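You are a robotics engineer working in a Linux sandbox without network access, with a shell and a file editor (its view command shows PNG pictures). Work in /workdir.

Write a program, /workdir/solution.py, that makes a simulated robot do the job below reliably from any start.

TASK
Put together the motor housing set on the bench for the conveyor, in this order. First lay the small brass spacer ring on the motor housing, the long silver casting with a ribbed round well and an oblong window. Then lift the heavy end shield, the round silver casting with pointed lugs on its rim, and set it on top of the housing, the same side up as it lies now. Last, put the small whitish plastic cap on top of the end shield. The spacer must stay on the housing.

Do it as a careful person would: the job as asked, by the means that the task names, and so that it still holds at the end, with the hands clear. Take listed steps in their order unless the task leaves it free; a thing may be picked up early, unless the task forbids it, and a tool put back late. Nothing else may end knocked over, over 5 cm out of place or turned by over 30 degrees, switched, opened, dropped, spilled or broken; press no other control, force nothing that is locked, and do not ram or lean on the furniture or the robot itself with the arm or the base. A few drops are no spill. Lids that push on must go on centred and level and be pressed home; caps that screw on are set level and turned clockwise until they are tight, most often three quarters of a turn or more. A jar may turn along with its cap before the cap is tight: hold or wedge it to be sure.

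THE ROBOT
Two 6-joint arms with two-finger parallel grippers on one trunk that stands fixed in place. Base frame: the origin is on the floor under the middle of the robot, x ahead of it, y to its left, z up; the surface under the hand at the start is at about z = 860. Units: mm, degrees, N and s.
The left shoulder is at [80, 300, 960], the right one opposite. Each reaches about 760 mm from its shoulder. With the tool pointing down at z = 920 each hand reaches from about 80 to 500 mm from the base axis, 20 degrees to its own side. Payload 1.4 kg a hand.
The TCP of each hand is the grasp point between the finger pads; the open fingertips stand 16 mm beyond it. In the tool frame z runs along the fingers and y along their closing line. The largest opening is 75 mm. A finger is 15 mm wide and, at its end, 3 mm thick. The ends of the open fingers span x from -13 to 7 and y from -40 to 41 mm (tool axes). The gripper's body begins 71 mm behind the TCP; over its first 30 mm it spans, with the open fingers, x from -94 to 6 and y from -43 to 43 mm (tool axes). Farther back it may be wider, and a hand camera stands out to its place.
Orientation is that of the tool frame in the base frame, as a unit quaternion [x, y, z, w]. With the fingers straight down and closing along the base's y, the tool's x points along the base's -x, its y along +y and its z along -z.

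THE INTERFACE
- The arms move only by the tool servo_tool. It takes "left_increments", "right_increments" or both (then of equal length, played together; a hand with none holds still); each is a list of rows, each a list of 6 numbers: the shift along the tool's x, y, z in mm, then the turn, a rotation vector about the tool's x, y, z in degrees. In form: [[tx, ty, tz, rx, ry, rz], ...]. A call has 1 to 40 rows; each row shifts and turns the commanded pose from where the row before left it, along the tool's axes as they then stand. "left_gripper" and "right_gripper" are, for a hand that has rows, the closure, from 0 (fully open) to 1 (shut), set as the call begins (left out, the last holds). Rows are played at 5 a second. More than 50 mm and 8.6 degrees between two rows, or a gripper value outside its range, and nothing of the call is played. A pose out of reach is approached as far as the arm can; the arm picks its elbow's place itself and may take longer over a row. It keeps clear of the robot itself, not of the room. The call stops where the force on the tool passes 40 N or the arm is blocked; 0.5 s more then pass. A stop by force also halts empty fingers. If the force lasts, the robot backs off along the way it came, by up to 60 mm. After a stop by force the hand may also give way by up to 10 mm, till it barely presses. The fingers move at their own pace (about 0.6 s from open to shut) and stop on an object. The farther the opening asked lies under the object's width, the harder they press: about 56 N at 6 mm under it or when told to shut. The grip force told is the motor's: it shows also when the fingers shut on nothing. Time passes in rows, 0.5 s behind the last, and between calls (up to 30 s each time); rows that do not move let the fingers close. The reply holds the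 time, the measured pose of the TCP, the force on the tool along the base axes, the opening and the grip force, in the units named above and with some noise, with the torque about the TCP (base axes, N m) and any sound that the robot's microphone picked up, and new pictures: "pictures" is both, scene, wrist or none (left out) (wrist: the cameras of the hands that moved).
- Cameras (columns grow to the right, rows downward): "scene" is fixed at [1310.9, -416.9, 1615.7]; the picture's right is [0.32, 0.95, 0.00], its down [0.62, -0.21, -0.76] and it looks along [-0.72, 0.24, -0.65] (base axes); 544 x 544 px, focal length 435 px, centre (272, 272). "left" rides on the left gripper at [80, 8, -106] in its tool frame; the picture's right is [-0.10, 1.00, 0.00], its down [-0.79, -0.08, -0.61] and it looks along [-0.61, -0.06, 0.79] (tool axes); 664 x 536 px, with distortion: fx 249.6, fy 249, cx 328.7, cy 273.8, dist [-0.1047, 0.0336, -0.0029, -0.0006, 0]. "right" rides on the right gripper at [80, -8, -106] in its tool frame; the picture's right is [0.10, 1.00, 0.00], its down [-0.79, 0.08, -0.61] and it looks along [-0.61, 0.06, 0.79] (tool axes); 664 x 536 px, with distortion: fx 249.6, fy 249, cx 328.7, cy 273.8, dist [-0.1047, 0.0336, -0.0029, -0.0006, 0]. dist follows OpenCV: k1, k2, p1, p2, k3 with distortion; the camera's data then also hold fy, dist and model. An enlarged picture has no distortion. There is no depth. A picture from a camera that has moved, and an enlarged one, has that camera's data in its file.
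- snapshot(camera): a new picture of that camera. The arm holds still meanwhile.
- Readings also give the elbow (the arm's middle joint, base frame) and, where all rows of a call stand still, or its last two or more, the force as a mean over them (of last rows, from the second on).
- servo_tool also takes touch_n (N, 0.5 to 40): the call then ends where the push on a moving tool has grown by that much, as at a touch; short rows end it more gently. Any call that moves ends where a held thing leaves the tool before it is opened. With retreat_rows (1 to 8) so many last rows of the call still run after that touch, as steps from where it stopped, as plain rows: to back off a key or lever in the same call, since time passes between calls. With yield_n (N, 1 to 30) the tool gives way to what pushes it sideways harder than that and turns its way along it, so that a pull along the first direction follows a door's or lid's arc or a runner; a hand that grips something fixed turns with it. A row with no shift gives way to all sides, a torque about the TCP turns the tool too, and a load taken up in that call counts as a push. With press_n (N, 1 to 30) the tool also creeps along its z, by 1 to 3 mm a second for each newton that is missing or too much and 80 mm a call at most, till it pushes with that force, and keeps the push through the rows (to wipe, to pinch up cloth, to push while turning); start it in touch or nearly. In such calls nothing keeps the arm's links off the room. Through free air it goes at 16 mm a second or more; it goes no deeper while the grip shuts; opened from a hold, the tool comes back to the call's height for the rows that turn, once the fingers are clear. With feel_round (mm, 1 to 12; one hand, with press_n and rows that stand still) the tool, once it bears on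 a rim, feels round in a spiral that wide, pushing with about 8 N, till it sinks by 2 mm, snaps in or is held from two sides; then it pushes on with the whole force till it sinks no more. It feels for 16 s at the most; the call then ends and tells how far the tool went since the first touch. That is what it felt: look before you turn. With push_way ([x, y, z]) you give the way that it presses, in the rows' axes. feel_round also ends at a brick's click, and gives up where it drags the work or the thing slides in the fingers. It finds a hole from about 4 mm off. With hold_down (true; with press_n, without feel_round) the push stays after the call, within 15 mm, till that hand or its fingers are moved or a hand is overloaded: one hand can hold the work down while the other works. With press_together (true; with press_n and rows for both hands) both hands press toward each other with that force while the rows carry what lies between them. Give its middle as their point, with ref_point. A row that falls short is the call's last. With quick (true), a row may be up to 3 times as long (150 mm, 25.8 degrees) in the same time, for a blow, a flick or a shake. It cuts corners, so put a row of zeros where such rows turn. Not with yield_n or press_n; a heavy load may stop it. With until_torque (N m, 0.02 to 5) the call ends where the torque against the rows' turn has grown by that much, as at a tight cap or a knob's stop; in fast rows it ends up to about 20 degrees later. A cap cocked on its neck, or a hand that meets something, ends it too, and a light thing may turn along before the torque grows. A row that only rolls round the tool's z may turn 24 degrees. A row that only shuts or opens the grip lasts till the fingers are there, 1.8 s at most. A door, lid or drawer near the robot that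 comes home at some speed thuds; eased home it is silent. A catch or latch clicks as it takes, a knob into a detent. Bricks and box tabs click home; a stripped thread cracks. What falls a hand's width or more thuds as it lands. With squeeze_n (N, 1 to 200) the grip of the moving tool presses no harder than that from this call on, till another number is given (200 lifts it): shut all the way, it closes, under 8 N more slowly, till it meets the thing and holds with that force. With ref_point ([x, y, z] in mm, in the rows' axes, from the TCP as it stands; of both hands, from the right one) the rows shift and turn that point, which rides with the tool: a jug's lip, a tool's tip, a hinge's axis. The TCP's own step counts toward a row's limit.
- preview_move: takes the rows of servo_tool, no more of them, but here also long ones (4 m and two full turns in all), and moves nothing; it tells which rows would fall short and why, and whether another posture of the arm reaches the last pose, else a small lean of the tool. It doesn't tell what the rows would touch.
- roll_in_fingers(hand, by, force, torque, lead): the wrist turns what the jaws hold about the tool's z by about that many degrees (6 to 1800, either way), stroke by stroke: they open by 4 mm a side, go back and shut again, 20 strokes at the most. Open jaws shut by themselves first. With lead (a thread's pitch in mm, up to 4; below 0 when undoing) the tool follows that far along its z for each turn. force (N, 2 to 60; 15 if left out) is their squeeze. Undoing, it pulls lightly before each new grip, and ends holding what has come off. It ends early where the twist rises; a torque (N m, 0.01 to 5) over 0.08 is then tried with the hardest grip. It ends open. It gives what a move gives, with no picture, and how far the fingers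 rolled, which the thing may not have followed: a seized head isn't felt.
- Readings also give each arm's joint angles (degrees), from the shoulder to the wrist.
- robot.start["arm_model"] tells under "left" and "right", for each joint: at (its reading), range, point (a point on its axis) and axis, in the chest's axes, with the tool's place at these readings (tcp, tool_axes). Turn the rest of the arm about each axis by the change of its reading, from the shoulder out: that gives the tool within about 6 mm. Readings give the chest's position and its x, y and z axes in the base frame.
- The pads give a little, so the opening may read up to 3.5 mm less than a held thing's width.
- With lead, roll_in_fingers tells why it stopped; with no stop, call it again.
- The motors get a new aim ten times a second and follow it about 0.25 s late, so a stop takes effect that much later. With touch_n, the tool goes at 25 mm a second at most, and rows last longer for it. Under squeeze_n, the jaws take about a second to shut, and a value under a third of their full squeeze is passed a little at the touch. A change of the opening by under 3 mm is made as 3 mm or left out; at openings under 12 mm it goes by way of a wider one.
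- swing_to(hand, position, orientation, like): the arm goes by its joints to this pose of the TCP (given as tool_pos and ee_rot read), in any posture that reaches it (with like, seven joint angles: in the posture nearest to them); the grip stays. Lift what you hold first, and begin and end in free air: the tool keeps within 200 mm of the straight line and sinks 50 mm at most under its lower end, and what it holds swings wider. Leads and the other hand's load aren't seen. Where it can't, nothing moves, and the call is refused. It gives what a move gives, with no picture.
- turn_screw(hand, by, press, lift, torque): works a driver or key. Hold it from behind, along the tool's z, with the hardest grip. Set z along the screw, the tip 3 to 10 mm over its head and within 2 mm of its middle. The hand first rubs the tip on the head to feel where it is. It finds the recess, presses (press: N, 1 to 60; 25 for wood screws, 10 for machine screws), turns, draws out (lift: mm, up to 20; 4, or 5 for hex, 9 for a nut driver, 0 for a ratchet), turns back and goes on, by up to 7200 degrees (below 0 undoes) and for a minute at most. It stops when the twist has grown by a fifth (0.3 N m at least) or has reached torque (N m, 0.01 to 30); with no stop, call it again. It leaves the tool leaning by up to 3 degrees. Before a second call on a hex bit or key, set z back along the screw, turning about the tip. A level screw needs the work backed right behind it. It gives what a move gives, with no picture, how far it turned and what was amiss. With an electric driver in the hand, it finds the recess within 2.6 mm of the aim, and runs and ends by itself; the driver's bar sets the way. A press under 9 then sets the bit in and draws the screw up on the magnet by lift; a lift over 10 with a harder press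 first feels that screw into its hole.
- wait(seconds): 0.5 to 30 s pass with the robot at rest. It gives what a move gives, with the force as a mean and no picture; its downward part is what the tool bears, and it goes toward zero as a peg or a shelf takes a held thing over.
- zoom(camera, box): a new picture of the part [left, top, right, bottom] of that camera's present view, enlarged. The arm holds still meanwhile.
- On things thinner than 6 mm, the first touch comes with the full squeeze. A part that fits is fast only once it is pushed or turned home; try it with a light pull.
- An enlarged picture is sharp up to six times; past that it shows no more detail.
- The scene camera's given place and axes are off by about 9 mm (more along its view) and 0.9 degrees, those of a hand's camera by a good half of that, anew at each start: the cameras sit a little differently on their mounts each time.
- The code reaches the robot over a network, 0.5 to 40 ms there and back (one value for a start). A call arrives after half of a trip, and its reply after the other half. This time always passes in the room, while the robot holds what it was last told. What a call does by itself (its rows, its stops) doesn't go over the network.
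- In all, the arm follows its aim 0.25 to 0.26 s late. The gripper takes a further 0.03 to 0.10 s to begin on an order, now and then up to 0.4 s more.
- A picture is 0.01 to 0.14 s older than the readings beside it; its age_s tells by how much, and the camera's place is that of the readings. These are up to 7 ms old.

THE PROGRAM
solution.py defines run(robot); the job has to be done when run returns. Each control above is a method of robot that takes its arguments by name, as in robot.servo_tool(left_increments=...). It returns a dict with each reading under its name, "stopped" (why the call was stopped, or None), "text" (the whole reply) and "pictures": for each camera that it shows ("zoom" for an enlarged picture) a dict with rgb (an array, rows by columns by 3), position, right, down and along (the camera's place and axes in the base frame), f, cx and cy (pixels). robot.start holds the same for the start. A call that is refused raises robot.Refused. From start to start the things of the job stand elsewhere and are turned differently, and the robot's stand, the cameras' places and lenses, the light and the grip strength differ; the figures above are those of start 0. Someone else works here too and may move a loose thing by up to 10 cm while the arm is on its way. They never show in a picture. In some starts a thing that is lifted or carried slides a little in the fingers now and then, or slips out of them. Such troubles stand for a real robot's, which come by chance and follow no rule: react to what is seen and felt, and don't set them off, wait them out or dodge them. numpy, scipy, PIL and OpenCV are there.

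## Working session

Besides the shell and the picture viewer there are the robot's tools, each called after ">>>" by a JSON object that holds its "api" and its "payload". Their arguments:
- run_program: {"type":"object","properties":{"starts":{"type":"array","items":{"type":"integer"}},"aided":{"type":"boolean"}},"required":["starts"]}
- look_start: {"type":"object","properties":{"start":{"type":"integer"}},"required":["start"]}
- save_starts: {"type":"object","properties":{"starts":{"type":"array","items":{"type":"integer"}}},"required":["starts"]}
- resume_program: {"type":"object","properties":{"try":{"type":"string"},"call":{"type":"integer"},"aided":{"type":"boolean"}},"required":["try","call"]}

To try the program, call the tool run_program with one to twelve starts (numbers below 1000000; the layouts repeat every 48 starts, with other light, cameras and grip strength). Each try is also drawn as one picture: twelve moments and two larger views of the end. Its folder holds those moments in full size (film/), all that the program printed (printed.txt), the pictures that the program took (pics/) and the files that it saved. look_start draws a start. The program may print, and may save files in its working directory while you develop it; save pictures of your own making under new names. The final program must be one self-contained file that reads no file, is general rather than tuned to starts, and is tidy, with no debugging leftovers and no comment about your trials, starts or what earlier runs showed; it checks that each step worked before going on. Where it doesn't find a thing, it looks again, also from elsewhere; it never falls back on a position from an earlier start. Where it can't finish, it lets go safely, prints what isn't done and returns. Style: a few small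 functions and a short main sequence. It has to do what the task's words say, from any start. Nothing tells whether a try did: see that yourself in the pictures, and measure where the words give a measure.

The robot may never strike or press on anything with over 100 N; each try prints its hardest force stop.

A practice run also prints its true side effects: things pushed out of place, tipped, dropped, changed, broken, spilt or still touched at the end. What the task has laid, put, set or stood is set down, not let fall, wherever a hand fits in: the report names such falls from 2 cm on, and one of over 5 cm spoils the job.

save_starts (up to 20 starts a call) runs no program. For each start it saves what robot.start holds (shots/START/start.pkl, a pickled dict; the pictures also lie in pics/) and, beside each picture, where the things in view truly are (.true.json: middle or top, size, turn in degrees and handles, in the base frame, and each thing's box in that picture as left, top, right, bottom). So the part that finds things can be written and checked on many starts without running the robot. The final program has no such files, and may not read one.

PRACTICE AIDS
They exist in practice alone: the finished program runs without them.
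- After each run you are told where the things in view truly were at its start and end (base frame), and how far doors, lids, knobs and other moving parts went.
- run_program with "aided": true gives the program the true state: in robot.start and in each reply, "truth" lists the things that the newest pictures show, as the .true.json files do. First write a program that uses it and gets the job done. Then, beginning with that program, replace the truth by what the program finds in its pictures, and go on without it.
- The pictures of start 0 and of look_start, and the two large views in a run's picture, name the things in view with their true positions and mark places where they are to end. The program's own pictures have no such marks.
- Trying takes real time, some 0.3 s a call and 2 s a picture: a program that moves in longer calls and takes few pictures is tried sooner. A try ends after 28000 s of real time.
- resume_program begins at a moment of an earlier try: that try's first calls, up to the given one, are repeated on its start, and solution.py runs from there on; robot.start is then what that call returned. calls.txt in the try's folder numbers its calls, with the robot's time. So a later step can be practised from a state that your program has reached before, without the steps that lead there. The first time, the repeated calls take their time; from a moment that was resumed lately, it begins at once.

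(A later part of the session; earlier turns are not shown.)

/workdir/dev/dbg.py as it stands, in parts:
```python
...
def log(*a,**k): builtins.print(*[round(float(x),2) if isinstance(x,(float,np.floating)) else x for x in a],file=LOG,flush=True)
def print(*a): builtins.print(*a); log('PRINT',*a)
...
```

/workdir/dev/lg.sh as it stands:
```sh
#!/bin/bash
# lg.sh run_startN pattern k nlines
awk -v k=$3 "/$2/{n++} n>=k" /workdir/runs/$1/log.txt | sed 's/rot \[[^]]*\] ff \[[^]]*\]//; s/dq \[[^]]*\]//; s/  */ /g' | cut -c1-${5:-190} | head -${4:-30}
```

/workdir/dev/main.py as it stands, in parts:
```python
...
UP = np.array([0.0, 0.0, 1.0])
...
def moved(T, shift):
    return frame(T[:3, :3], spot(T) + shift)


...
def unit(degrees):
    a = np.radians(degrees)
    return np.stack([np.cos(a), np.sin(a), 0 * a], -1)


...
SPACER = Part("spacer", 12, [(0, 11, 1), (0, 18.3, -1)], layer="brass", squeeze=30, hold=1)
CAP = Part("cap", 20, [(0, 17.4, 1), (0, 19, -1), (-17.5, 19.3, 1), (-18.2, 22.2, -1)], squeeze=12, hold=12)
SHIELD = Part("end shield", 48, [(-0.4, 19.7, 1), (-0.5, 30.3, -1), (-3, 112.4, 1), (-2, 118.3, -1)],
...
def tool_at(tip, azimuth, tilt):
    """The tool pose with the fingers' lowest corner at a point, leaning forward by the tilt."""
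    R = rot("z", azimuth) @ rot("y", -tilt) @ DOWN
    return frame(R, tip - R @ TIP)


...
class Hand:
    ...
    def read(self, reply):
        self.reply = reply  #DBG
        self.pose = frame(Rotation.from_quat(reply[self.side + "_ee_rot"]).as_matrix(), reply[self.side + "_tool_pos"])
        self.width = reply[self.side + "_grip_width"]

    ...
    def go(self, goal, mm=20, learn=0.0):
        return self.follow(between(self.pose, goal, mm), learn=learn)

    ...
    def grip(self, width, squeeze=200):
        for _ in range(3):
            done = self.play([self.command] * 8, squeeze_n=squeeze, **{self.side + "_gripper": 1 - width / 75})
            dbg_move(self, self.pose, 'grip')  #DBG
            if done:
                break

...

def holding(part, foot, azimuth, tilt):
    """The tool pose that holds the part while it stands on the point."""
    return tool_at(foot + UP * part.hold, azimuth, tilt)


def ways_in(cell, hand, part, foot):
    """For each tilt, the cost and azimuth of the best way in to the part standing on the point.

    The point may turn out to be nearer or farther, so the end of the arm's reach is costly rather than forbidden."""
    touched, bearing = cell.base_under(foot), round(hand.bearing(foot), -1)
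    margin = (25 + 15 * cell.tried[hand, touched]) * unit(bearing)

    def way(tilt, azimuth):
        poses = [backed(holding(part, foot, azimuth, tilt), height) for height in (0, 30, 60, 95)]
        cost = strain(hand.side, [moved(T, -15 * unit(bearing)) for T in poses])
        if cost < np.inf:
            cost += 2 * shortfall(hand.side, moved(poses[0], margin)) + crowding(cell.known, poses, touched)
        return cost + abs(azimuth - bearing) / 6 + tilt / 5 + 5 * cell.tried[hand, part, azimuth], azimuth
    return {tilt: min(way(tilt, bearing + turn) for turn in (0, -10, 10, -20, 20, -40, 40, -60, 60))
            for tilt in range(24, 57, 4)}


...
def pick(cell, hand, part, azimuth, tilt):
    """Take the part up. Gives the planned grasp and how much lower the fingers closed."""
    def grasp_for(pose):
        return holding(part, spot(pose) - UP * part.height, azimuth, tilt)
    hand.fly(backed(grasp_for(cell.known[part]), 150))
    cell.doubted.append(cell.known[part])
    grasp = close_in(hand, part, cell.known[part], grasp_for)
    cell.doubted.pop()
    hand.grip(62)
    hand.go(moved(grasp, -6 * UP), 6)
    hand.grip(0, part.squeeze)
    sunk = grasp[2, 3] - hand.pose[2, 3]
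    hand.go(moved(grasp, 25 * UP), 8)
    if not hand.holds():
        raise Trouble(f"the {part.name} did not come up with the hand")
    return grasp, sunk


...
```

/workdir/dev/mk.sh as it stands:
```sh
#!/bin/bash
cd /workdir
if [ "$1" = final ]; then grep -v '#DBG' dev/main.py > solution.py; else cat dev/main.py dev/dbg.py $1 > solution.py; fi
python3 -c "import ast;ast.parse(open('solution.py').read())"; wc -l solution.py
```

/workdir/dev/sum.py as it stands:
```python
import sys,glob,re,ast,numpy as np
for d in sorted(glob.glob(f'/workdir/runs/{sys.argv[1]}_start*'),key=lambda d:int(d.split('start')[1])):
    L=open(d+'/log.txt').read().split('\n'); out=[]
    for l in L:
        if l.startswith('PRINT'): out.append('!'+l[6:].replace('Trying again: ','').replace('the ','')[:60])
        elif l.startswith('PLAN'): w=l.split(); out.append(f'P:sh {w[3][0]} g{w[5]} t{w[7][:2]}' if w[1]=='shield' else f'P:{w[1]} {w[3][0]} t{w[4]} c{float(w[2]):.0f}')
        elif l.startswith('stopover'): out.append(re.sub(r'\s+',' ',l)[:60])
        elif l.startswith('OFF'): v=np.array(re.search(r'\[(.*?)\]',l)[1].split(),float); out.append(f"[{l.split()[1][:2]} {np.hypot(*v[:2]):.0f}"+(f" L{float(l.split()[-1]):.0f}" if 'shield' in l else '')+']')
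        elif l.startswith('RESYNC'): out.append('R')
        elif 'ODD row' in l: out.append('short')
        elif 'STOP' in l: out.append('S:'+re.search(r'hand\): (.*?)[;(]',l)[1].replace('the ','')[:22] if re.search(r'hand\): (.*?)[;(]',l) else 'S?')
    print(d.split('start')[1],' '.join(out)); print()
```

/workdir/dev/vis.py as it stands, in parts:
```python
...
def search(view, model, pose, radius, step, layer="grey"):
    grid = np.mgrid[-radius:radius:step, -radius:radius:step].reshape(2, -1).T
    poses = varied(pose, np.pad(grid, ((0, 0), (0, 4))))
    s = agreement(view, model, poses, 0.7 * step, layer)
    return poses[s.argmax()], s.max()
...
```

View /workdir/dev/v.png

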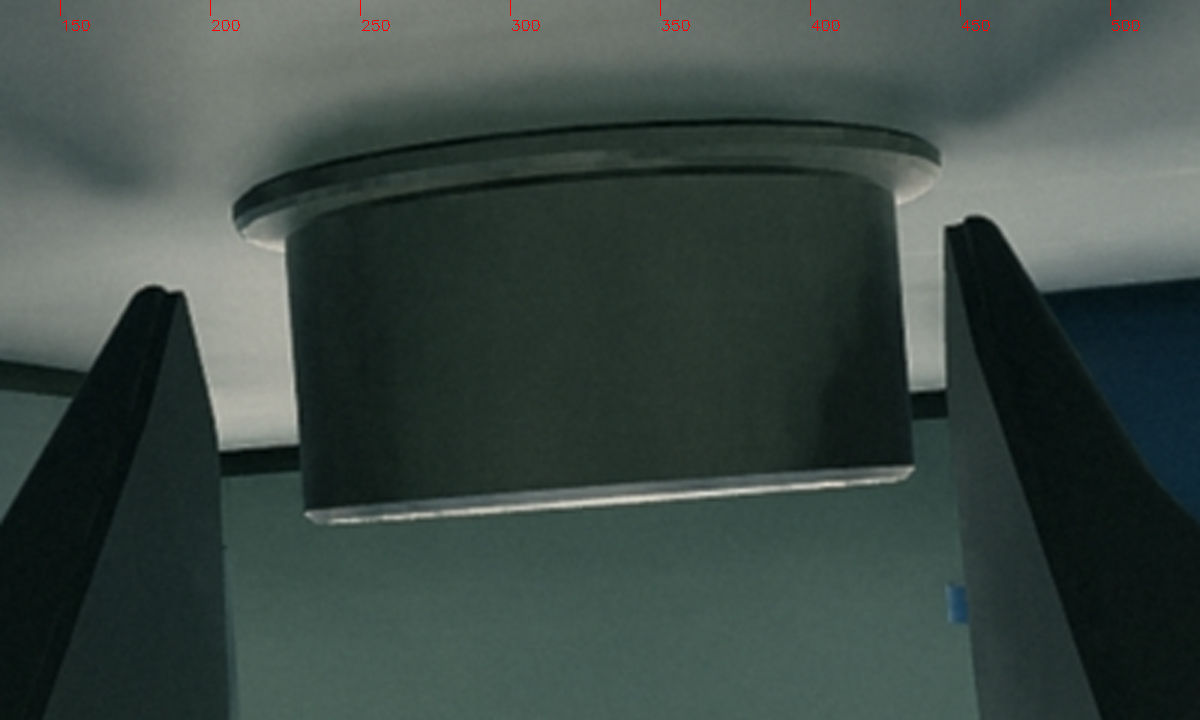

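```bash
cd /workdir && cat > dev/g1.py <<'EOF'
import glob,re,sys,numpy as np
vec=lambda s:np.array(s.split(),float)
rows=[]
for d in sorted(sum((glob.glob(f'/workdir/runs/{r}_start*') for r in sys.argv[2:]),[])):
    L=open(d+'/log.txt').read().split('\n')
    for i,l in enumerate(L):
        if l.startswith('PLAN '+sys.argv[1]):
            tilt=int(l.split()[4]); j=i+1
            while j<len(L) and not L[j].startswith(('PLAN','PRINT')) and not ('grip' in L[j] and 59<float(re.search(r' w ([\d.]+)',L[j])[1])<65): j+=1
            if j>=len(L) or 'grip' not in L[j]: continue
            g=vec(re.search(r'goal \[(.*?)\]',L[j+1])[1]); e=vec(re.search(r'err \[(.*?)\]',L[j+1])[1])
            p=vec(re.search(r'goal \[(.*?)\]',L[j+2])[1]); w=float(re.search(r' w ([\d.]+)',L[j+2])[1])
            sh=np.array([60,300 if ' l ' in L[j] else -300,0]); u=(g-sh)*[1,1,0]; r=np.linalg.norm(u); u/=r
            rows.append((r,d[-11:],tilt,(p-g)@u,p[2]-g[2]-6,e@u,e[2]-6,w))
for r in sorted(rows): print('r %.0f %s t%d  out %.1f dz %.1f (before shut %.1f %.1f) w %.1f'%r)
a=np.array([r[3:] for r in rows]); print(a.mean(0).round(1),a.std(0).round(1))
EOF
python3 dev/g1.py cap 040 041 042 048
```

```text
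r 414 041_start56 t48  out -1.0 dz -6.1 (before shut -1.2 -6.2) w 36.9
r 520 041_start55 t48  out 1.1 dz -5.4 (before shut -1.0 -6.8) w 37.2
r 530 040_start44 t48  out 1.6 dz -5.7 (before shut 0.4 -5.7) w 37.4
r 531 042_start71 t48  out 1.7 dz -3.4 (before shut -0.9 -4.8) w 36.8
r 540 042_start68 t52  out 1.9 dz -3.3 (before shut -0.4 -5.0) w 37.2
r 541 041_start60 t56  out 1.6 dz -3.3 (before shut -0.8 -6.0) w 36.7
r 544 48_start110 t56  out 0.5 dz -4.5 (before shut 0.2 -3.9) w 36.6
r 544 48_start111 t28  out 2.3 dz -4.6 (before shut -0.5 -5.4) w 36.7
r 545 042_start62 t52  out 4.1 dz 0.6 (before shut 4.2 10.0) w 36.0
r 546 048_start75 t56  out 2.2 dz -6.0 (before shut -0.2 -7.0) w 37.3
r 548 48_start125 t52  out 2.8 dz -5.0 (before shut 0.7 -6.4) w 37.0
r 549 041_start52 t52  out 2.1 dz -5.0 (before shut -0.3 -6.8) w 36.3
r 550 48_start111 t44  out 1.7 dz -3.6 (before shut -1.0 -5.7) w 37.4
r 551 042_start61 t48  out 3.7 dz -1.0 (before shut 1.3 -0.5) w 36.6
r 552 040_start47 t44  out 1.7 dz -2.4 (before shut 0.2 -3.1) w 36.0
r 558 041_start40 t52  out 2.0 dz -3.8 (before shut -0.0 -3.9) w 36.9
r 559 040_start40 t52  out 3.4 dz -1.8 (before shut 0.0 -4.9) w 36.7
r 563 041_start55 t28  out 1.7 dz -5.7 (before shut -1.4 -5.2) w 37.1
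r 564 041_start53 t56  out 3.2 dz -1.0 (before shut 0.6 -3.7) w 37.4
r 568 040_start24 t52  out 1.8 dz -3.6 (before shut 0.1 -4.7) w 36.3
r 569 48_start120 t56  out 1.8 dz -4.3 (before shut -1.0 -6.4) w 36.3
r 569 040_start19 t52  out 2.3 dz -4.3 (before shut 0.5 -5.2) w 36.6
r 570 042_start69 t52  out 0.8 dz -4.0 (before shut -1.3 -6.1) w 37.4
r 570 041_start49 t48  out 3.0 dz -3.0 (before shut -0.6 -5.7) w 36.7
r 580 042_start70 t48  out 2.9 dz -6.5 (before shut -1.6 -8.4) w 37.0
r 584 /040_start2 t48  out 1.6 dz -3.8 (before shut -0.1 -4.7) w 37.1
r 585 /040_start2 t32  out 3.0 dz -6.4 (before shut 2.0 -1.8) w 37.4
r 590 048_start75 t40  out 4.8 dz -3.4 (before shut 0.2 -5.8) w 36.9
r 590 042_start66 t48  out 2.6 dz -4.4 (before shut 0.5 -5.5) w 36.9
r 592 042_start70 t56  out -1.1 dz -5.7 (before shut -1.5 -4.7) w 38.0
r 595 042_start65 t52  out 0.9 dz -3.7 (before shut -0.5 -4.5) w 36.7
r 596 040_start17 t52  out 1.4 dz -4.7 (before shut -0.8 -5.5) w 36.6
r 596 48_start102 t44  out 4.1 dz -2.6 (before shut -0.3 -4.9) w 37.4
r 596 041_start54 t44  out 1.9 dz -4.5 (before shut -2.3 -5.9) w 37.1
r 598 048_start79 t40  out 1.9 dz -4.7 (before shut -0.8 -5.8) w 37.4
r 599 040_start44 t36  out 3.6 dz -8.6 (before shut -1.7 -9.4) w 37.1
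r 601 041_start48 t48  out 2.3 dz -4.3 (before shut -0.2 -6.6) w 36.8
r 601 041_start58 t48  out 3.5 dz -2.8 (before shut 0.2 -5.8) w 37.0
r 601 040_start45 t44  out 1.4 dz -4.9 (before shut 0.2 -4.6) w 36.8
r 605 48_start125 t36  out 3.1 dz -9.1 (before shut 2.2 -3.7) w 35.6
r 614 040_start11 t48  out 3.0 dz -1.3 (before shut 1.3 -2.3) w 37.4
r 615 048_start79 t48  out 4.3 dz -0.4 (before shut 0.1 -4.5) w 37.1
r 630 042_start67 t52  out 4.0 dz -2.0 (before shut -0.5 -6.0) w 36.7
r 633 040_start46 t48  out 3.4 dz -2.6 (before shut 0.3 -4.7) w 36.4
r 634 040_start42 t56  out 1.5 dz -3.7 (before shut 0.2 -2.1) w 35.6
r 637 042_start64 t52  out 5.2 dz -1.6 (before shut 1.9 -3.4) w 36.7
r 638 041_start51 t56  out 2.0 dz -4.0 (before shut -0.6 -6.7) w 37.2
r 646 041_start57 t52  out 0.1 dz -6.7 (before shut -1.1 -7.7) w 37.2
r 672 041_start54 t52  out 1.4 dz -3.7 (before shut 0.4 -2.1) w 36.7
r 673 48_start102 t52  out 0.9 dz -6.7 (before shut -1.1 -5.4) w 36.7
r 685 048_start81 t56  out 0.1 dz -4.8 (before shut 0.1 -4.9) w 36.7
r 692 048_start42 t56  out 0.1 dz -11.5 (before shut -0.5 -6.7) w 0.0
r 692 040_start42 t56  out 4.5 dz -8.4 (before shut 5.5 8.2) w 35.6
r 692 048_start90 t56  out 0.3 dz -11.9 (before shut 1.0 -5.9) w 0.0
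r 695 040_start36 t56  out 1.3 dz -3.0 (before shut 1.2 -1.8) w 36.7
r 696 048_start84 t56  out 2.3 dz -4.6 (before shut 0.7 -2.6) w 36.7
r 697 042_start36 t56  out -0.5 dz -6.2 (before shut -0.4 -4.7) w 37.2
r 698 048_start36 t56  out 4.8 dz -6.8 (before shut 1.8 -3.2) w 37.0
r 699 042_start63 t56  out 1.5 dz -5.3 (before shut -1.2 -5.4) w 37.2
[ 2.1 -4.5  0.  -4.6 35.6] [1.4 2.3 1.3 3.  6.7]
```

```bash
cd /workdir && python3 - <<'EOF'
s=open('dev/main.py').read()
old=s[s.index('def holding'):s.index('def ways_in')]
new='''def holding(part, foot, azimuth, tilt):
    """The tool pose that holds the part while it stands on the point; slanting fingers reach past its middle."""
    return tool_at(foot + UP * part.hold + unit(azimuth) * max(tilt - 40, 0) / 4, azimuth, tilt)


'''
s=s.replace(old,new)
s=s.replace('''    hand.go(moved(grasp, -6 * UP), 6)
    hand.grip(0, part.squeeze)
''','''    hand.go(moved(grasp, -6 * UP), 6)
    if part is CAP:
        hand.grip(41)   # the fingertips get over its flange before the arm can sink
    hand.grip(0, part.squeeze)
''')
s=s.replace("squeeze=12, hold=12)","squeeze=12, hold=13)")
open('dev/main.py','w').write(s)
s=open('dev/g1.py').read()
s=s.replace("p=vec(re.search(r'goal \\[(.*?)\\]',L[j+2])[1]); w=float(re.search(r' w ([\\d.]+)',L[j+2])[1])","k=j+2+('grip' in L[j+3]); p=vec(re.search(r'goal \\[(.*?)\\]',L[k])[1]); w=float(re.search(r' w ([\\d.]+)',L[k])[1])")
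open('dev/g1.py','w').write(s)
EOF
grep -n "k=j+2" dev/g1.py | cut -c1-60; awk 'length>120 && !/#DBG/' dev/main.py; dev/mk.sh
```

```text
12:            k=j+2+('grip' in L[j+3]); p=vec(re.search(r'g
1024 solution.py
```

>>> {"api": "run_program", "payload": {"starts": [42,90,138,186,234,132,180,129,177,116,87,108], "aided": true}}

```text
start 42: the program ran to its end; ended at 532 s after 299 calls; force stops 0; side effects: none; picture: runs/050_start42/film.png
truly, at the start (base frame, mm): twelve millimetre brass spacer middle [464.0, 333.0, 866.0], turned -145.0 degrees; motor housing middle [712.0, 120.0, 899.0], turned -178.0 degrees; end shield middle [563.0, -281.0, 884.0], turned 28.0 degrees; blanking cap middle [760.0, 315.0, 870.0], turned 104.0 degrees
truly, at the end (base frame, mm): motor housing middle [712.0, 120.0, 899.0], turned -179.0 degrees; end shield middle [665.0, 113.0, 962.0], turned -17.0 degrees; blanking cap middle [705.0, 92.0, 994.0], turned 94.0 degrees
truly, parts that move: kitchen scale tare button slides from 0 (shut) to 2 (open) mm: -0 at the start, -0 to -0 on the way, -0 at the end; gauge plunger slides from 0 (shut) to 35 (open) mm: -0 at the start, -0 to -0 on the way, -0 at the end; mains switch turns from -45 (shut) to 45 (open) degrees: 45 at the start, 45 to 45 on the way, 45 at the end; heater start button slides from 0 (shut) to 4 (open) mm: -0 at the start, -0 to -0 on the way, -0 at the end; end zone switch turns from -45 (shut) to 45 (open) degrees: 0 at the start, 0 to 0 on the way, 0 at the end
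Trying again: the cap cannot be brought to its place.
Trying again: the cap cannot be brought to its place.
Trying again: the cap cannot be brought to its place.
Trying again: the cap cannot be brought to its place.
Trying again: the cap cannot be brought to its place.
Trying again: the cap cannot be brought to its place.
Trying again: the cap cannot be brought to its place.
Trying again: the cap cannot be brought to its place.
Trying again: the cap cannot be brought to its place.
Not done: the cap on the end shield (the cap would not stay on the end shield).

start 90: the program ran to its end; ended at 561 s after 329 calls; force stops 0; side effects: none; picture: runs/050_start90/film.png
truly, at the start (base frame, mm): twelve millimetre brass spacer middle [464.0, 333.0, 866.0], turned -145.0 degrees; motor housing middle [712.0, 120.0, 899.0], turned -178.0 degrees; end shield middle [563.0, -281.0, 884.0], turned 28.0 degrees; blanking cap middle [760.0, 315.0, 870.0], turned 104.0 degrees
truly, at the end (base frame, mm): motor housing middle [713.0, 120.0, 899.0], turned -179.0 degrees; end shield middle [671.0, 113.0, 962.0], turned -17.0 degrees; blanking cap middle [707.0, 103.0, 995.0], turned 111.0 degrees
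truly, parts that move: kitchen scale tare button slides from 0 (shut) to 2 (open) mm: -0 at the start, -0 to -0 on the way, -0 at the end; gauge plunger slides from 0 (shut) to 35 (open) mm: -0 at the start, -0 to -0 on the way, -0 at the end; heater start button slides from 0 (shut) to 4 (open) mm: -0 at the start, -0 to -0 on the way, -0 at the end; mains switch turns from -45 (shut) to 45 (open) degrees: 45 at the start, 45 to 45 on the way, 45 at the end; end zone switch turns from -45 (shut) to 45 (open) degrees: 0 at the start, 0 to 0 on the way, 0 at the end
Trying again: the cap cannot be brought to its place.
Trying again: the cap cannot be brought to its place.
Trying again: the cap cannot be brought to its place.
Trying again: the cap cannot be brought to its place.
Trying again: the cap cannot be brought to its place.
Trying again: the cap cannot be brought to its place.
Trying again: the cap cannot be brought to its place.
Trying again: the cap cannot be brought to its place.
Trying again: the cap cannot be brought to its place.
Not done: the cap on the end shield (the cap would not stay on the end shield).

start 138: the program ran to its end; ended at 710 s after 337 calls; force stops 0; side effects: none; picture: runs/050_start138/film.png
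truly, at the start (base frame, mm): twelve millimetre brass spacer middle [464.0, 333.0, 866.0], turned -145.0 degrees; motor housing middle [712.0, 120.0, 899.0], turned -178.0 degrees; end shield middle [563.0, -281.0, 884.0], turned 28.0 degrees; blanking cap middle [760.0, 315.0, 870.0], turned 104.0 degrees
truly, at the end (base frame, mm): motor housing middle [713.0, 120.0, 899.0], turned -179.0 degrees; end shield middle [670.0, 119.0, 962.0], turned -21.0 degrees; blanking cap middle [806.0, 343.0, 870.0], turned 91.0 degrees
truly, parts that move: kitchen scale tare button slides from 0 (shut) to 2 (open) mm: -0 at the start, -0 to -0 on the way, -0 at the end; mains switch turns from -45 (shut) to 45 (open) degrees: 45 at the start, 45 to 45 on the way, 45 at the end; heater start button slides from 0 (shut) to 4 (open) mm: -0 at the start, -0 to -0 on the way, -0 at the end; end zone switch turns from -45 (shut) to 45 (open) degrees: 0 at the start, 0 to 0 on the way, 0 at the end
Trying again: the arm did not get to its place.
Trying again: the cap cannot be brought to its place.
Trying again: the cap cannot be brought to its place.
Trying again: the cap cannot be brought to its place.
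Trying again: the cap cannot be brought to its place.
Trying again: the cap cannot be brought to its place.
Trying again: the cap cannot be brought to its place.
Trying again: the cap cannot be brought to its place.
Trying again: the cap cannot be brought to its place.
Trying again: the cap cannot be brought to its place.
Not done: the cap on the end shield (the cap would not stay on the end shield).

start 186: the program ran to its end; ended at 750 s after 352 calls; force stops 0; side effects: none; picture: runs/050_start186/film.png
truly, at the start (base frame, mm): twelve millimetre brass spacer middle [464.0, 333.0, 866.0], turned -145.0 degrees; motor housing middle [712.0, 120.0, 899.0], turned -178.0 degrees; end shield middle [563.0, -281.0, 884.0], turned 28.0 degrees; blanking cap middle [760.0, 315.0, 870.0], turned 104.0 degrees
truly, at the end (base frame, mm): motor housing middle [712.0, 120.0, 899.0], turned -179.0 degrees; end shield middle [669.0, 116.0, 962.0], turned -16.0 degrees; blanking cap middle [787.0, 311.0, 870.0], turned 74.0 degrees
truly, parts that move: kitchen scale tare button slides from 0 (shut) to 2 (open) mm: -0 at the start, -0 to -0 on the way, -0 at the end; gauge plunger slides from 0 (shut) to 35 (open) mm: -0 at the start, -0 to -0 on the way, -0 at the end; mains switch turns from -45 (shut) to 45 (open) degrees: 45 at the start, 45 to 45 on the way, 45 at the end; heater start button slides from 0 (shut) to 4 (open) mm: -0 at the start, -0 to -0 on the way, -0 at the end; end zone switch turns from -45 (shut) to 45 (open) degrees: 0 at the start, 0 to 0 on the way, 0 at the end
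Trying again: the end shield did not follow the hand.
Trying again: the end shield did not follow the hand.
Trying again: the end shield did not follow the hand.
Trying again: the cap did not come up with the hand.
Trying again: the cap cannot be brought to its place.
Trying again: the cap cannot be brought to its place.
Trying again: the cap cannot be brought to its place.
Trying again: the cap cannot be brought to its place.
Trying again: the cap cannot be brought to its place.
Trying again: the cap cannot be brought to its place.
Trying again: the cap cannot be brought to its place.
Trying again: the cap cannot be brought to its place.
Trying again: the cap cannot be brought to its place.
Not done: the cap on the end shield (the cap would not stay on the end shield).

start 234: the program ran to its end; ended at 941 s after 480 calls; force stops 0; side effects: none; picture: runs/050_start234/film.png
truly, at the start (base frame, mm): twelve millimetre brass spacer middle [464.0, 333.0, 866.0], turned -145.0 degrees; motor housing middle [712.0, 120.0, 899.0], turned -178.0 degrees; end shield middle [563.0, -281.0, 884.0], turned 28.0 degrees; blanking cap middle [760.0, 315.0, 870.0], turned 104.0 degrees; kitchen scale tare button middle [704.0, 645.0, 879.0], slid to -0.0 (shut 0.0, open 2.0)
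truly, at the end (base frame, mm): motor housing middle [713.0, 120.0, 899.0], turned -179.0 degrees; end shield middle [668.0, 115.0, 962.0], turned -25.0 degrees; blanking cap middle [760.0, 315.0, 870.0], turned 104.0 degrees
truly, parts that move: kitchen scale tare button slides from 0 (shut) to 2 (open) mm: -0 at the start, -0 to -0 on the way, -0 at the end; gauge plunger slides from 0 (shut) to 35 (open) mm: -0 at the start, -0 to -0 on the way, -0 at the end; mains switch turns from -45 (shut) to 45 (open) degrees: 45 at the start, 45 to 45 on the way, 45 at the end; heater start button slides from 0 (shut) to 4 (open) mm: -0 at the start, -0 to -0 on the way, -0 at the end; end zone switch turns from -45 (shut) to 45 (open) degrees: 0 at the start, 0 to 0 on the way, 0 at the end
Trying again: the spacer is not where it was.
Trying again: the arm did not get to its place.
Trying again: the cap cannot be brought to its place.
Trying again: the cap cannot be brought to its place.
Trying again: the cap cannot be brought to its place.
Trying again: the cap cannot be brought to its place.
Trying again: the cap cannot be brought to its place.
Trying again: the cap cannot be brought to its place.
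Trying again: the cap cannot be brought to its place.
Trying again: the cap cannot be brought to its place.
Trying again: the cap cannot be brought to its place.
Not done: the cap on the end shield (the cap would not stay on the end shield).

start 132: the program ran to its end; ended at 365 s after 219 calls; force stops 0; side effects: none; picture: runs/050_start132/film.png
truly, at the start (base frame, mm): twelve millimetre brass spacer middle [432.0, 400.0, 866.0], turned -119.0 degrees; motor housing middle [710.0, 98.0, 899.0], turned -180.0 degrees; end shield middle [624.0, -239.0, 884.0], turned -90.0 degrees; blanking cap middle [763.0, 319.0, 870.0], turned -58.0 degrees; steel pinion middle [740.0, -500.0, 871.0], turned -90.0 degrees; kitchen scale tare button middle [704.0, 745.0, 879.0], slid to -0.0 (shut 0.0, open 2.0)
truly, at the end (base frame, mm): motor housing middle [710.0, 98.0, 899.0], turned 180.0 degrees; end shield middle [665.0, 92.0, 962.0], turned -105.0 degrees; blanking cap middle [661.0, 91.0, 996.0], turned -82.0 degrees
truly, parts that move: kitchen scale tare button slides from 0 (shut) to 2 (open) mm: -0 at the start, -0 to -0 on the way, -0 at the end; gauge plunger slides from 0 (shut) to 35 (open) mm: -0 at the start, -0 to -0 on the way, -0 at the end; end zone switch turns from -45 (shut) to 45 (open) degrees: 0 at the start, 0 to 0 on the way, 0 at the end; mains switch turns from -45 (shut) to 45 (open) degrees: 45 at the start, 45 to 45 on the way, 45 at the end; line switch turns from -45 (shut) to 45 (open) degrees: 0 at the start, 0 to 0 on the way, 0 at the end
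Trying again: the end shield did not follow the hand.
Done.

start 180: the program ran to its end; ended at 306 s after 220 calls; force stops 0; side effects: none; picture: runs/050_start180/film.png
truly, at the start (base frame, mm): twelve millimetre brass spacer middle [432.0, 400.0, 866.0], turned -119.0 degrees; motor housing middle [710.0, 98.0, 899.0], turned -180.0 degrees; end shield middle [624.0, -239.0, 884.0], turned -90.0 degrees; blanking cap middle [763.0, 319.0, 870.0], turned -58.0 degrees; steel pinion middle [740.0, -500.0, 871.0], turned -90.0 degrees
truly, at the end (base frame, mm): motor housing middle [710.0, 98.0, 899.0], turned 180.0 degrees; end shield middle [666.0, 94.0, 962.0], turned -103.0 degrees; blanking cap middle [658.0, 94.0, 996.0], turned -78.0 degrees
truly, parts that move: gauge plunger slides from 0 (shut) to 35 (open) mm: -0 at the start, -0 to -0 on the way, -0 at the end; end zone switch turns from -45 (shut) to 45 (open) degrees: 0 at the start, 0 to 0 on the way, 0 at the end; mains switch turns from -45 (shut) to 45 (open) degrees: 45 at the start, 45 to 45 on the way, 45 at the end; line switch turns from -45 (shut) to 45 (open) degrees: 0 at the start, 0 to 0 on the way, 0 at the end
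Done.

start 129: the program ran to its end; ended at 326 s after 214 calls; force stops 1, the hardest at 40 N; side effects: none; picture: runs/050_start129/film.png
truly, at the start (base frame, mm): twelve millimetre brass spacer middle [460.0, 251.0, 866.0], turned -37.0 degrees; motor housing middle [581.0, 6.0, 899.0], turned 14.0 degrees; end shield middle [667.0, -371.0, 884.0], turned -88.0 degrees; blanking cap middle [748.0, 233.0, 870.0], turned 2.0 degrees
truly, at the end (base frame, mm): motor housing middle [581.0, 6.0, 899.0], turned 14.0 degrees; end shield middle [631.0, 12.0, 962.0], turned -89.0 degrees; blanking cap middle [627.0, 12.0, 996.0], turned -18.0 degrees
truly, parts that move: gauge plunger slides from 0 (shut) to 35 (open) mm: -0 at the start, -0 to -0 on the way, -0 at the end; end zone switch turns from -45 (shut) to 45 (open) degrees: 0 at the start, 0 to 0 on the way, 0 at the end; mains switch turns from -45 (shut) to 45 (open) degrees: 45 at the start, 45 to 45 on the way, 45 at the end; line switch turns from -45 (shut) to 45 (open) degrees: 0 at the start, 0 to 0 on the way, 0 at the end; heater start button slides from 0 (shut) to 4 (open) mm: -0 at the start, -0 to -0 on the way, -0 at the end
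Trying again: the spacer is not where it was.
Done.

start 177: the program ran to its end; ended at 290 s after 222 calls; force stops 0; side effects: none; picture: runs/050_start177/film.png
truly, at the start (base frame, mm): twelve millimetre brass spacer middle [460.0, 251.0, 866.0], turned -37.0 degrees; motor housing middle [581.0, 6.0, 899.0], turned 14.0 degrees; end shield middle [667.0, -371.0, 884.0], turned -88.0 degrees; blanking cap middle [748.0, 233.0, 870.0], turned 2.0 degrees
truly, at the end (base frame, mm): motor housing middle [581.0, 6.0, 899.0], turned 14.0 degrees; end shield middle [633.0, 20.0, 962.0], turned -91.0 degrees; blanking cap middle [632.0, 22.0, 996.0], turned -18.0 degrees
truly, parts that move: gauge plunger slides from 0 (shut) to 35 (open) mm: -0 at the start, -0 to -0 on the way, -0 at the end; end zone switch turns from -45 (shut) to 45 (open) degrees: 0 at the start, 0 to 0 on the way, 0 at the end; mains switch turns from -45 (shut) to 45 (open) degrees: 45 at the start, 45 to 45 on the way, 45 at the end; line switch turns from -45 (shut) to 45 (open) degrees: 0 at the start, 0 to 0 on the way, 0 at the end; heater start button slides from 0 (shut) to 4 (open) mm: -0 at the start, -0 to -0 on the way, -0 at the end
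Trying again: the spacer did not come up with the hand.
Done.

start 116: the program ran to its end; ended at 353 s after 267 calls; force stops 0; side effects: none; picture: runs/050_start116/film.png
truly, at the start (base frame, mm): twelve millimetre brass spacer middle [500.0, 385.0, 866.0], turned -103.0 degrees; motor housing middle [687.0, 29.0, 899.0], turned -178.0 degrees; end shield middle [563.0, -404.0, 884.0], turned -180.0 degrees; blanking cap middle [599.0, 230.0, 870.0], turned -124.0 degrees; kitchen scale middle [690.0, 600.0, 869.0], turned -90.0 degrees
truly, at the end (base frame, mm): motor housing middle [705.0, 60.0, 899.0], turned 179.0 degrees; end shield middle [644.0, 16.0, 962.0], turned -168.0 degrees; blanking cap middle [644.0, 20.0, 996.0], turned -144.0 degrees
truly, parts that move: kitchen scale tare button slides from 0 (shut) to 2 (open) mm: -0 at the start, -0 to -0 on the way, -0 at the end; heater start button slides from 0 (shut) to 4 (open) mm: -0 at the start, -0 to -0 on the way, -0 at the end; line switch turns from -45 (shut) to 45 (open) degrees: 0 at the start, 0 to 0 on the way, 0 at the end; end zone switch turns from -45 (shut) to 45 (open) degrees: 0 at the start, 0 to 0 on the way, 0 at the end; index button slides from 0 (shut) to 4 (open) mm: -0 at the start, -0 to -0 on the way, -0 at the end; mains switch turns from -45 (shut) to 45 (open) degrees: 45 at the start, 45 to 45 on the way, 45 at the end; gauge plunger slides from 0 (shut) to 35 (open) mm: -0 at the start, -0 to -0 on the way, -0 at the end; emergency stop slides from 0 (shut) to 8 (open) mm: 0 at the start, 0 to 0 on the way, 0 at the end
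Trying again: the spacer is not where it was.
Done.

start 87: the program ran to its end; ended at 419 s after 307 calls; force stops 0; side effects: none; picture: runs/050_start87/film.png
truly, at the start (base frame, mm): twelve millimetre brass spacer middle [472.0, 151.0, 866.0], turned 176.0 degrees; motor housing middle [577.0, -78.0, 899.0], turned -1.0 degrees; end shield middle [657.0, -433.0, 884.0], turned 99.0 degrees; blanking cap middle [716.0, 257.0, 870.0], turned -8.0 degrees; kitchen scale tare button middle [704.0, 495.0, 879.0], slid to -0.0 (shut 0.0, open 2.0)
truly, at the end (base frame, mm): motor housing middle [577.0, -78.0, 899.0], turned -1.0 degrees; end shield middle [612.0, -82.0, 962.0], turned 91.0 degrees; blanking cap middle [621.0, -80.0, 996.0], turned -49.0 degrees
truly, parts that move: kitchen scale tare button slides from 0 (shut) to 2 (open) mm: -0 at the start, -0 to -0 on the way, -0 at the end; gauge plunger slides from 0 (shut) to 35 (open) mm: -0 at the start, -0 to -0 on the way, -0 at the end; heater start button slides from 0 (shut) to 4 (open) mm: -0 at the start, -0 to -0 on the way, -0 at the end; mains switch turns from -45 (shut) to 45 (open) degrees: 45 at the start, 45 to 45 on the way, 45 at the end
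Trying again: the part did not stay in the hand.
Trying again: the end shield did not follow the hand.
Trying again: the end shield did not follow the hand.
Done.

start 108: the program ran to its end; ended at 401 s after 298 calls; force stops 0; side effects: none; picture: runs/050_start108/film.png
truly, at the start (base frame, mm): twelve millimetre brass spacer middle [473.0, 188.0, 866.0], turned -147.0 degrees; motor housing middle [557.0, -77.0, 899.0], turned 0.0 degrees; end shield middle [550.0, -445.0, 884.0], turned 180.0 degrees; blanking cap middle [609.0, 300.0, 870.0], turned -123.0 degrees; kitchen scale tare button middle [654.0, 545.0, 879.0], slid to -0.0 (shut 0.0, open 2.0); ball bearing middle [828.0, 271.0, 872.0], turned -90.0 degrees; ball bearing middle [828.0, 176.0, 872.0], turned -70.0 degrees
truly, at the end (base frame, mm): motor housing middle [557.0, -77.0, 899.0], turned 0.0 degrees; end shield middle [606.0, -85.0, 962.0], turned 147.0 degrees; blanking cap middle [610.0, -80.0, 996.0], turned -173.0 degrees
truly, parts that move: kitchen scale tare button slides from 0 (shut) to 2 (open) mm: -0 at the start, -0 to -0 on the way, -0 at the end; gauge plunger slides from 0 (shut) to 35 (open) mm: -0 at the start, -0 to -0 on the way, -0 at the end; heater start button slides from 0 (shut) to 4 (open) mm: -0 at the start, -0 to -0 on the way, -0 at the end
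Trying again: the spacer did not come up with the hand.
Trying again: the spacer did not come up with the hand.
Done.
```

```bash
cd /workdir && python3 dev/sum.py 050 | sed 's/\[ca [0-9]*\] stopover inf[^!]*!cap cannot be brought to its place. //g' | cut -c1-900; for r in 050_start42 050_start186; do echo == $r; dev/lg.sh $r "PLAN cap" 1 42 230 | grep -v "VIA" | tail -33; done
```

```text
42 [sp 293] stopover 95.57 [480. 150. 860.] direct 85.97 P:spacer l t48 c86 [sp 6] [sh 414 L0] P:sh r g112 t36 [sh 385 L0] P:sh l g56 t52 [sh 245 L18] P:sh r g238 t52 [sh 56 L0] P:sh l g112 t52 [sh 12 L0] [ca 224] stopover 163.7 [480. 30. 860.] direct 111.07 P:cap l t56 c111 [ca 44] !Not done: cap on end shield (cap would not stay on end shiel

87 [sp 269] P:spacer r t44 c34 S:held thing left tool !part did not stay in hand. [sp 226] P:spacer r t44 c41 [sp 1] [sh 349 L0] P:sh r g0 t44 S:held thing left tool !end shield did not follow hand. [sh 332 L0] P:sh r g0 t44 S:held thing left tool !end shield did not follow hand. [sh 318 L0] P:sh r g0 t44 [sh 248 L19] P:sh r g182 t52 [sh 22 L1] P:sh r g56 t48 [sh 3 L1] [ca 346] stopover 49.75 [480. 210. 860.] direct 122.12 P:cap l t48 c20 [ca 312] P:cap r t52 c31 [ca 5] !Done.

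90 [sp 293] stopover 95.09 [480. 0. 860.] direct 85.49 P:spacer l t44 c85 [sp 5] [sh 410 L0] P:sh r g112 t36 [sh 382 L1] P:sh l g56 t52 [sh 248 L18] P:sh r g238 t52 [sh 59 L0] P:sh l g112 t52 R [sh 17 L1] P:sh l g238 t48 [sh 7 L1] [ca 220] stopover 162.44 [480. -30. 860.] direct 109.81 P:cap l t56 c110 [ca 41] !Not done: cap on end shield (cap would not stay on end shiel

108 [sp 285] P:spacer r t44 c34 [sp 13] P:spacer r t36 c18 S:held thing left tool !spacer did not come up with hand. [sp 27] P:spacer r t36 c24 !spacer did not come up with hand. [sp 39] P:spacer r t36 c25 [sp 9] [sh 365 L1] P:sh r g293 t32 [sh 249 L20] P:sh r g112 t36 [sh 10 L1] [ca 378] stopover 30.4 [420. 150. 860.] direct 110.41 P:cap l t28 c11 [ca 296] P:cap r t48 c19 [ca 2] !Done.

116 [sp 379] P:spacer l t44 c73 !spacer is not where it was. [sp 406] P:spacer l t44 c78 [sp 6] [sh 432 L2] P:sh r g238 t48 [sh 253 L19] P:sh r g56 t52 [sh 39 L1] P:sh r g56 t52 [sh 9 L1] [ca 206] P:cap l t56 c51 [ca 0] !Done.

129 [sp 275] P:spacer l t48 c63 !spacer is not where it was. [sp 229] P:spacer l t48 c63 S:force on tool passed i [sp 9] [sh 382 L1] P:sh r g182 t48 [sh 246 L19] P:sh r g0 t48 [sh 6 L1] [ca 261] stopover 155.85 [480. 240. 860.] direct 103.22 P:cap l t56 c103 [ca 0] !Done.

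132 [sp 380] P:spacer l t44 c80 [sp 8] [sh 339 L0] P:sh r g182 t52 [sh 241 L20] P:sh r g0 t52 S:held thing left tool !end shield did not follow hand. [sh 246 L19] P:sh r g0 t52 [sh 62 L0] P:sh l g182 t52 [sh 8 L0] [ca 244] stopover 159.29 [480. -30. 860.] direct 106.66 P:cap l t56 c107 [ca 3] !Done.

138 [sp 294] stopover 90.82 [480. 0. 860.] direct 81.22 P:spacer l t48 c81 [sp 16] stopover 125.92 [480. 60. 860.] direct 92.08 P:spacer l t48 c92 [sp 3] [sh 406 L2] P:sh r g112 t32 [sh 373 L2] P:sh l g56 t52 [sh 245 L20] P:sh r g238 t52 [sh 65 L2] P:sh l g112 t52 R [sh 14 L2] P:sh l g238 t44 [sh 5 L2] [ca 220] stopover 173.61 [480. -30. 860.] direct 120.98 P:cap l t56 c121 !arm did not get to its place. [ca 267] !Not done: cap on end shield (cap would not stay on end shiel

177 [sp 284] P:spacer l t44 c65 S:held thing left tool !spacer did not come up with hand. [sp 290] P:spacer l t44 c71 [sp 4] [sh 388 L0] P:sh r g182 t48 [sh 247 L20] P:sh r g0 t48 [sh 5 L1] [ca 252] stopover 158.57 [480. 240. 860.] direct 105.94 P:cap l t56 c106 [ca 3] !Done.

180 [sp 381] P:spacer l t44 c71 [sp 8] [sh 334 L0] P:sh r g182 t52 [sh 244 L20] P:sh r g0 t52 [sh 70 L0] P:sh l g182 t52 [sh 6 L0] [ca 243] stopover 158.44 [480. -30. 860.] direct 105.81 P:cap l t56 c106 [ca 4] !Done.

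186 [sp 294] stopover 100.67 [480. 0. 860.] direct 91.07 P:spacer l t44 c91 [sp 7] [sh 412 L0] P:sh r g112 t32 S:held thing left tool !end shield did not follow hand. [sh 386 L0] P:sh r g112 t28 S:held thing left tool !end shield did not follow hand. [sh 371 L0] P:sh l g56 t52 S:held thing left tool !end shield did not follow hand. [sh 343 L0] P:sh l g56 t52 [sh 247 L19] P:sh r g238 t52 [sh 56 L1] P:sh l g112 t52 [sh 14 L1] P:sh l g238 t48 [sh 6 L1] [ca 220] stopover 181.0 [480. -30. 860.] direct 128.37 P:cap l t56 c128 !cap did not come up with hand. [ca 230] R stopover inf [ 480. -120. 860.] direct inf P:cap l t24 cinf !cap cannot be brought to its place. [ca 230] !Not done: cap on end shield (cap would not stay on end shiel

234 [sp 293] stopover 104.49 [480. 0. 860.] direct 94.89 P:spacer l t44 c95 !spacer is not where it was. [sp 276] stopover 109.05 [480. 0. 860.] direct 99.45 P:spacer l t44 c99 [sp 12] [sh 417 L1] P:sh r g112 t32 [sh 387 L1] P:sh l g56 t52 [sh 241 L18] P:sh r g238 t52 [sh 69 L1] P:sh l g112 t52 [sh 14 L1] P:sh l g238 t48 [sh 7 L1] [ca 220] stopover 177.58 [480. 30. 860.] direct 124.95 P:cap l t56 c125 !arm did not get to its place. [ca 235] !Not done: cap on end shield (cap would not stay on end shiel

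== 050_start42
 t=303.0 l goal [736. 317.9 928.8] err [1.1 0.1 4.9] lag 11 F [-15.5, -0.2, -0.7] w 75.0 g 0.1 
 t=303.8 l goal [736. 317.9 928.8] err [ 2.3 1.1 -1.6] lag 11 F [-6.2, 0.9, 0.4] w 75.0 g 0.1 
 t=304.5 l goal [736. 317.9 928.8] err [0.4 0.8 0.7] lag 5 F [16.4, 2.3, 2.4] w 75.0 g 0.1 
 t=306.8 l grip goal [736. 318.2 928.4] err [0. 0. 0.] lag 6 F [9.0, -0.3, 0.3] w 62.0 g 0.1 
 t=308.7 l goal [755.3 314.5 894.8] err [ 7.8 5.3 29.3] lag 40 F [-4.0, 0.2, 2.1] w 61.7 g 0.1 
 t=311.1 l grip goal [752. 315.9 891. ] err [0. 0. 0.] lag 7 F [1.6, -0.3, 1.2] w 40.6 g 0.2 
 t=313.6 l grip goal [753.5 313.6 890.5] err [0. 0. 0.] lag 5 F [5.6, 0.2, 1.9] w 34.7 g 12.5 
 t=315.1 l goal [755.3 314.5 925.8] err [-16.5 -3.4 -18.7] lag 24 F [-33.2, -2.1, -7.2] w 34.7 g 12.5 
 t=317.3 l goal [638.8 361.1 993. ] err [-5.5 -1.6 -3.8] lag 4 F [10.0, 1.3, 3.2] w 34.7 g 12.6 
 t=320.5 l goal [ 600.3 127.2 1098.8] err [-0. -1.7 -3.3] lag 2 F [-4.5, 1.9, -3.3] w 34.4 g 11.0 
 t=321.2 l goal [ 600.3 127.2 1098.8] err [-0.7 -0.8 1.6] lag 1 F [2.7, 0.0, 1.3] w 34.4 g 11.0 
 LOC 37 end shield from [ 475. 182. 1095.] at [ 660.5 104.7 1001.4] d [-0.8 -0.3 15.4] lean 3.07 yaw -17.07 score 0.63 hub 0.82 [0.76, 0.24, 0.23, 0.23, 0.26, 0.76, 0.22]
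CLOSE end shield 85 play [1.8 2.7 1.2] shift [-3.7 3.1 12.1] corr [-2.9 3.4 -3.2]
 t=324.3 l goal [ 626.2 119.5 1065.9] err [0.1 0.5 0.7] lag 5 F [-8.1, 2.1, -3.0] w 34.4 g 10.4 
 LOC 38 end shield from [ 502. 174. 1061.] at [ 659.1 105.8 1000.1] d [-1.4 1.1 -1.3] lean 3.1 yaw -17.14 score 0.62 hub 0.81 [0.74, 0.74, 0.74, 0.74, 0.18, 0.74, 0.74]
CLOSE end shield 40 play [1.8 2.7 1.2] shift [-0.1 -0.4 0.2] corr [-1.6 1.8 -1.7]
 t=327.1 l goal [ 634.1 116.2 1054.1] err [-0.7 0. -2.8] lag 5 F [-12.0, 4.5, -5.7] w 34.4 g 10.6 
 t=327.8 l goal [ 634.1 116.2 1054.1] err [ 0.2 -0.6 -1.2] lag 3 F [-2.7, 1.6, -0.9] w 34.4 g 11.0 
 t=329.4 l goal [ 648.5 110.9 1032.1] err [-0.3 0.2 0. ] lag 4 F [-9.1, 2.9, -3.2] w 34.4 g 10.5 
 t=331.5 l goal [ 652.5 109.4 1008.8] err [ 2.2 -0.7 4.5] lag 11 F [1.6, -0.6, 2.6] w 34.4 g 10.3 
 t=333.8 l grip goal [ 657.8 108.5 1013.9] err [0. 0. 0.] lag 13 F [1.1, 0.1, 1.0] w 62.3 g 0.3 
 t=335.8 l goal [ 628.2 119.3 1058.9] err [ 0.8 -1.1 -1.5] lag 7 F [9.5, -2.3, 2.7] w 62.3 g 0.1 
 t=338.1 l grip goal [ 627.4 119.4 1055.1] err [0. 0. 0.] lag 8 F [-1.4, 0.2, -2.1] w 75.0 g 0.0 
 LOC 39 cap from [ 503. 174. 1048.] at [ 680. 100.9 1021.9] d [18.8 -5.4 3.5] lean 2.58 yaw 0.03 score 0.42 hub 0.4 [0.2, 0.42, 0.15, 0.16, 0.1, 0.42, 0.24]
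STAND UP
 t=343.0 l grip goal [ 627.3 119.2 1055.3] err [0. 0. 0.] lag 8 F [7.1, -1.9, 2.3] w 62.0 g 0.1 
 t=344.9 l goal [ 652.5 109.4 1026.1] err [-0.5 -0.1 1.3] lag 5 F [-6.1, 2.4, -2.7] w 62.0 g 0.0 
 t=350.9 l grip goal [ 652.1 108.9 1028.3] err [0. 0. 0.] lag 6 F [-6.2, 2.0, -1.9] w 0.0 g 10.1 
 t=351.6 l goal [ 648.5 110.9 1032.1] err [-0.2 -0.7 -5.6] lag 10 F [11.8, -4.7, 3.3] w 0.0 g 10.0 
 t=353.6 l goal [ 652.5 109.4 1008.8] err [0.4 0.8 2.7] lag 2 F [7.5, -2.7, 1.7] w 0.0 g 9.5 
 t=356.1 l grip goal [ 654.9 109.2 1025. ] err [0. 0. 0.] lag 12 F [0.7, -0.6, 1.6] w 62.0 g 0.1 
 t=358.0 l goal [ 625.3 120. 1070. ] err [ 1.2 0.4 -1.7] lag 7 F [6.1, -2.0, 1.6] w 62.0 g 0.1 
 t=360.3 l grip goal [ 626. 120.4 1067.8] err [0. 0. 0.] lag 7 F [4.8, -1.5, 0.8] w 75.0 g 0.0 
== 050_start186
 t=488.6 l goal [729.3 318.3 941.2] err [ 1.7 -0.2 2.7] lag 12 F [1.1, 0.3, 1.7] w 75.0 g 0.1 
 t=489.4 l goal [729.3 318.3 941.2] err [1.4 0.6 1.1] lag 6 F [6.4, -0.3, 0.5] w 75.0 g 0.0 
 LOC 47 cap from [610. 346. 936.] at [763.5 315.3 895.9] d [-1.9 2.5 -0.6] lean 3.59 yaw 0.03 score 0.55 hub 0.65 [0.55, 0.21, 0.18, -0.02, 0.04, 0.55, 0.21]
CLOSE cap 40 play [ 0.2 2.8 -0. ] shift [-0.5 2.9 1.1] corr [-1.9 0.1 -1.4]
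 t=492.9 l goal [737. 319.8 930.3] err [-2.4 1.7 4.7] lag 11 F [-18.3, -1.2, -2.6] w 75.0 g 0.2 
 t=493.7 l goal [737. 319.8 930.3] err [0.9 0.1 3.1] lag 12 F [3.3, 0.7, 3.5] w 75.0 g 0.0 
 t=494.4 l goal [737. 319.8 930.3] err [0.5 0.6 2.4] lag 13 F [-10.0, -0.6, -0.8] w 75.0 g 0.1 
 t=495.2 l goal [737. 319.8 930.3] err [ 0.6 2.4 -4.5] lag 11 F [-6.6, 0.3, 0.9] w 75.0 g 0.1 
 t=497.5 l grip goal [735.6 320.7 919.4] err [0. 0. 0.] lag 4 F [3.5, 1.0, 0.4] w 61.9 g 0.1 
 t=499.3 l goal [756.4 316.3 896.3] err [3.2 5.7 9.7] lag 22 F [-8.9, 0.0, 5.5] w 61.6 g 0.0 
 t=501.6 l grip goal [756.7 318.3 890.4] err [0. 0. 0.] lag 7 F [-1.1, 1.6, -0.6] w 40.7 g 0.3 
 t=506.0 l grip goal [756. 317.1 894.3] err [0. 0. 0.] lag 9 F [-1.9, -0.2, 1.3] w 0.0 g 0.1 
 t=507.5 l goal [756.4 316.3 927.3] err [-6. -4.1 8.4] lag 7 F [0.3, 0.3, -1.7] w 0.0 g 0.0 
PRINT Trying again: the cap did not come up with the hand.
 t=509.7 l goal [750.4 312.2 935.7] err [-1.9 -3.6 3.5] lag 3 F [0.0, 0.2, -0.8] w 0.0 g 0.0 
 t=512.4 l grip goal [749.8 314.2 952.5] err [0. 0. 0.] lag 12 F [-3.9, 0.4, 1.0] w 74.8 g 0.1 
 t=514.4 l goal [718.8 319.6 997.5] err [ -2.4 -3.7 -10.7] lag 13 F [10.7, 0.4, 2.9] w 75.0 g 0.2 
 t=515.9 l goal [ 666. 324.9 1060. ] err [-0.4 -3.3 -8.4] lag 10 F [12.2, 2.4, 4.5] w 75.0 g 0.1 
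 t=522.7 l goal [ 100.8 531.5 1096.8] err [-0.3 -6.6 -6.6] lag 2 F [0.2, 0.3, 1.2] w 75.0 g 0.1 
 LOC 48 end shield from [ 98. 562. 1791.] at [678.6 95.1 974.9] d [ 8.1 -7.6 -11.1] lean 0.79 yaw -15.66 score 0.78 hub 0.8 [0.78, 0.25, 0.3, 0.26, 0.25, 0.78, 0.3]
 LOC 49 cap from [ 98. 562. 1791.] at [808.7 291.1 857.3] d [ 44.6 -10.7 -22.7] lean 1.08 yaw 0.01 score 0.69 hub 0.85 [0.26, 0.69, 0.07, 0.06, 0.04, 0.69, 0.26]
OFF cap [ 120.7 196.2 -106. ]
 TRUTH [('cap', [787.0, 311.0, 870.0], 74.0, 0), ('shield', [669.0, 116.0, 962.0], -16.0, 0), ('housing', [712.0, 120.0, 899.0], -179.0, 0)]
 t=532.4 l goal [ 367.6 80.5 1107.4] err [ 3.1 -3.7 -4.7] lag 3 F [-4.1, 4.2, -5.1] w 75.0 g 0.0 
 t=541.5 l goal [ 100.8 531.5 1096.8] err [ 0.5 -4.8 -1.8] lag 3 F [-0.8, 0.1, -0.4] w 75.0 g 0.1 
stopover inf [ 480. -120. 860.] direct inf
PLAN cap inf left 24 -59.82 -61.99 [791.4 297.7 860. ] [670.7 101.5 986. ]
PRINT Trying again: the cap cannot be brought to its place.
 LOC 50 end shield from [ 98. 562. 1791.] at [678.8 95. 974.8] d [ 8.1 -6.4 -11.2] lean 0.76 yaw -15.72 score 0.78 hub 0.8 [0.78, 0.21, 0.26, 0.31, 0.25, 0.78, 0.31]
 LOC 51 cap from [ 98. 562. 1791.] at [809.2 290.8 856.6] d [ 17.8 -6.8 -23.4] lean 0.85 yaw 0.01 score 0.69 hub 0.86 [0.69, 0.26, 0.03, 0.08, 0.07, 0.69, 0.26]
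OFF cap [ 120.6 196.2 -106. ]
 TRUTH [('cap', [787.0, 311.0, 870.0], 74.0, 0), ('shield', [669.0, 116.0, 962.0], -16.0, 0), ('housing', [712.0, 120.0, 899.0], -179.0, 0)]
 t=557.6 l goal [ 367.6 80.5 1107.4] err [ 4.5 -3. -1.4] lag 4 F [-1.9, 2.5, -3.1] w 75.0 g 0.1 
```

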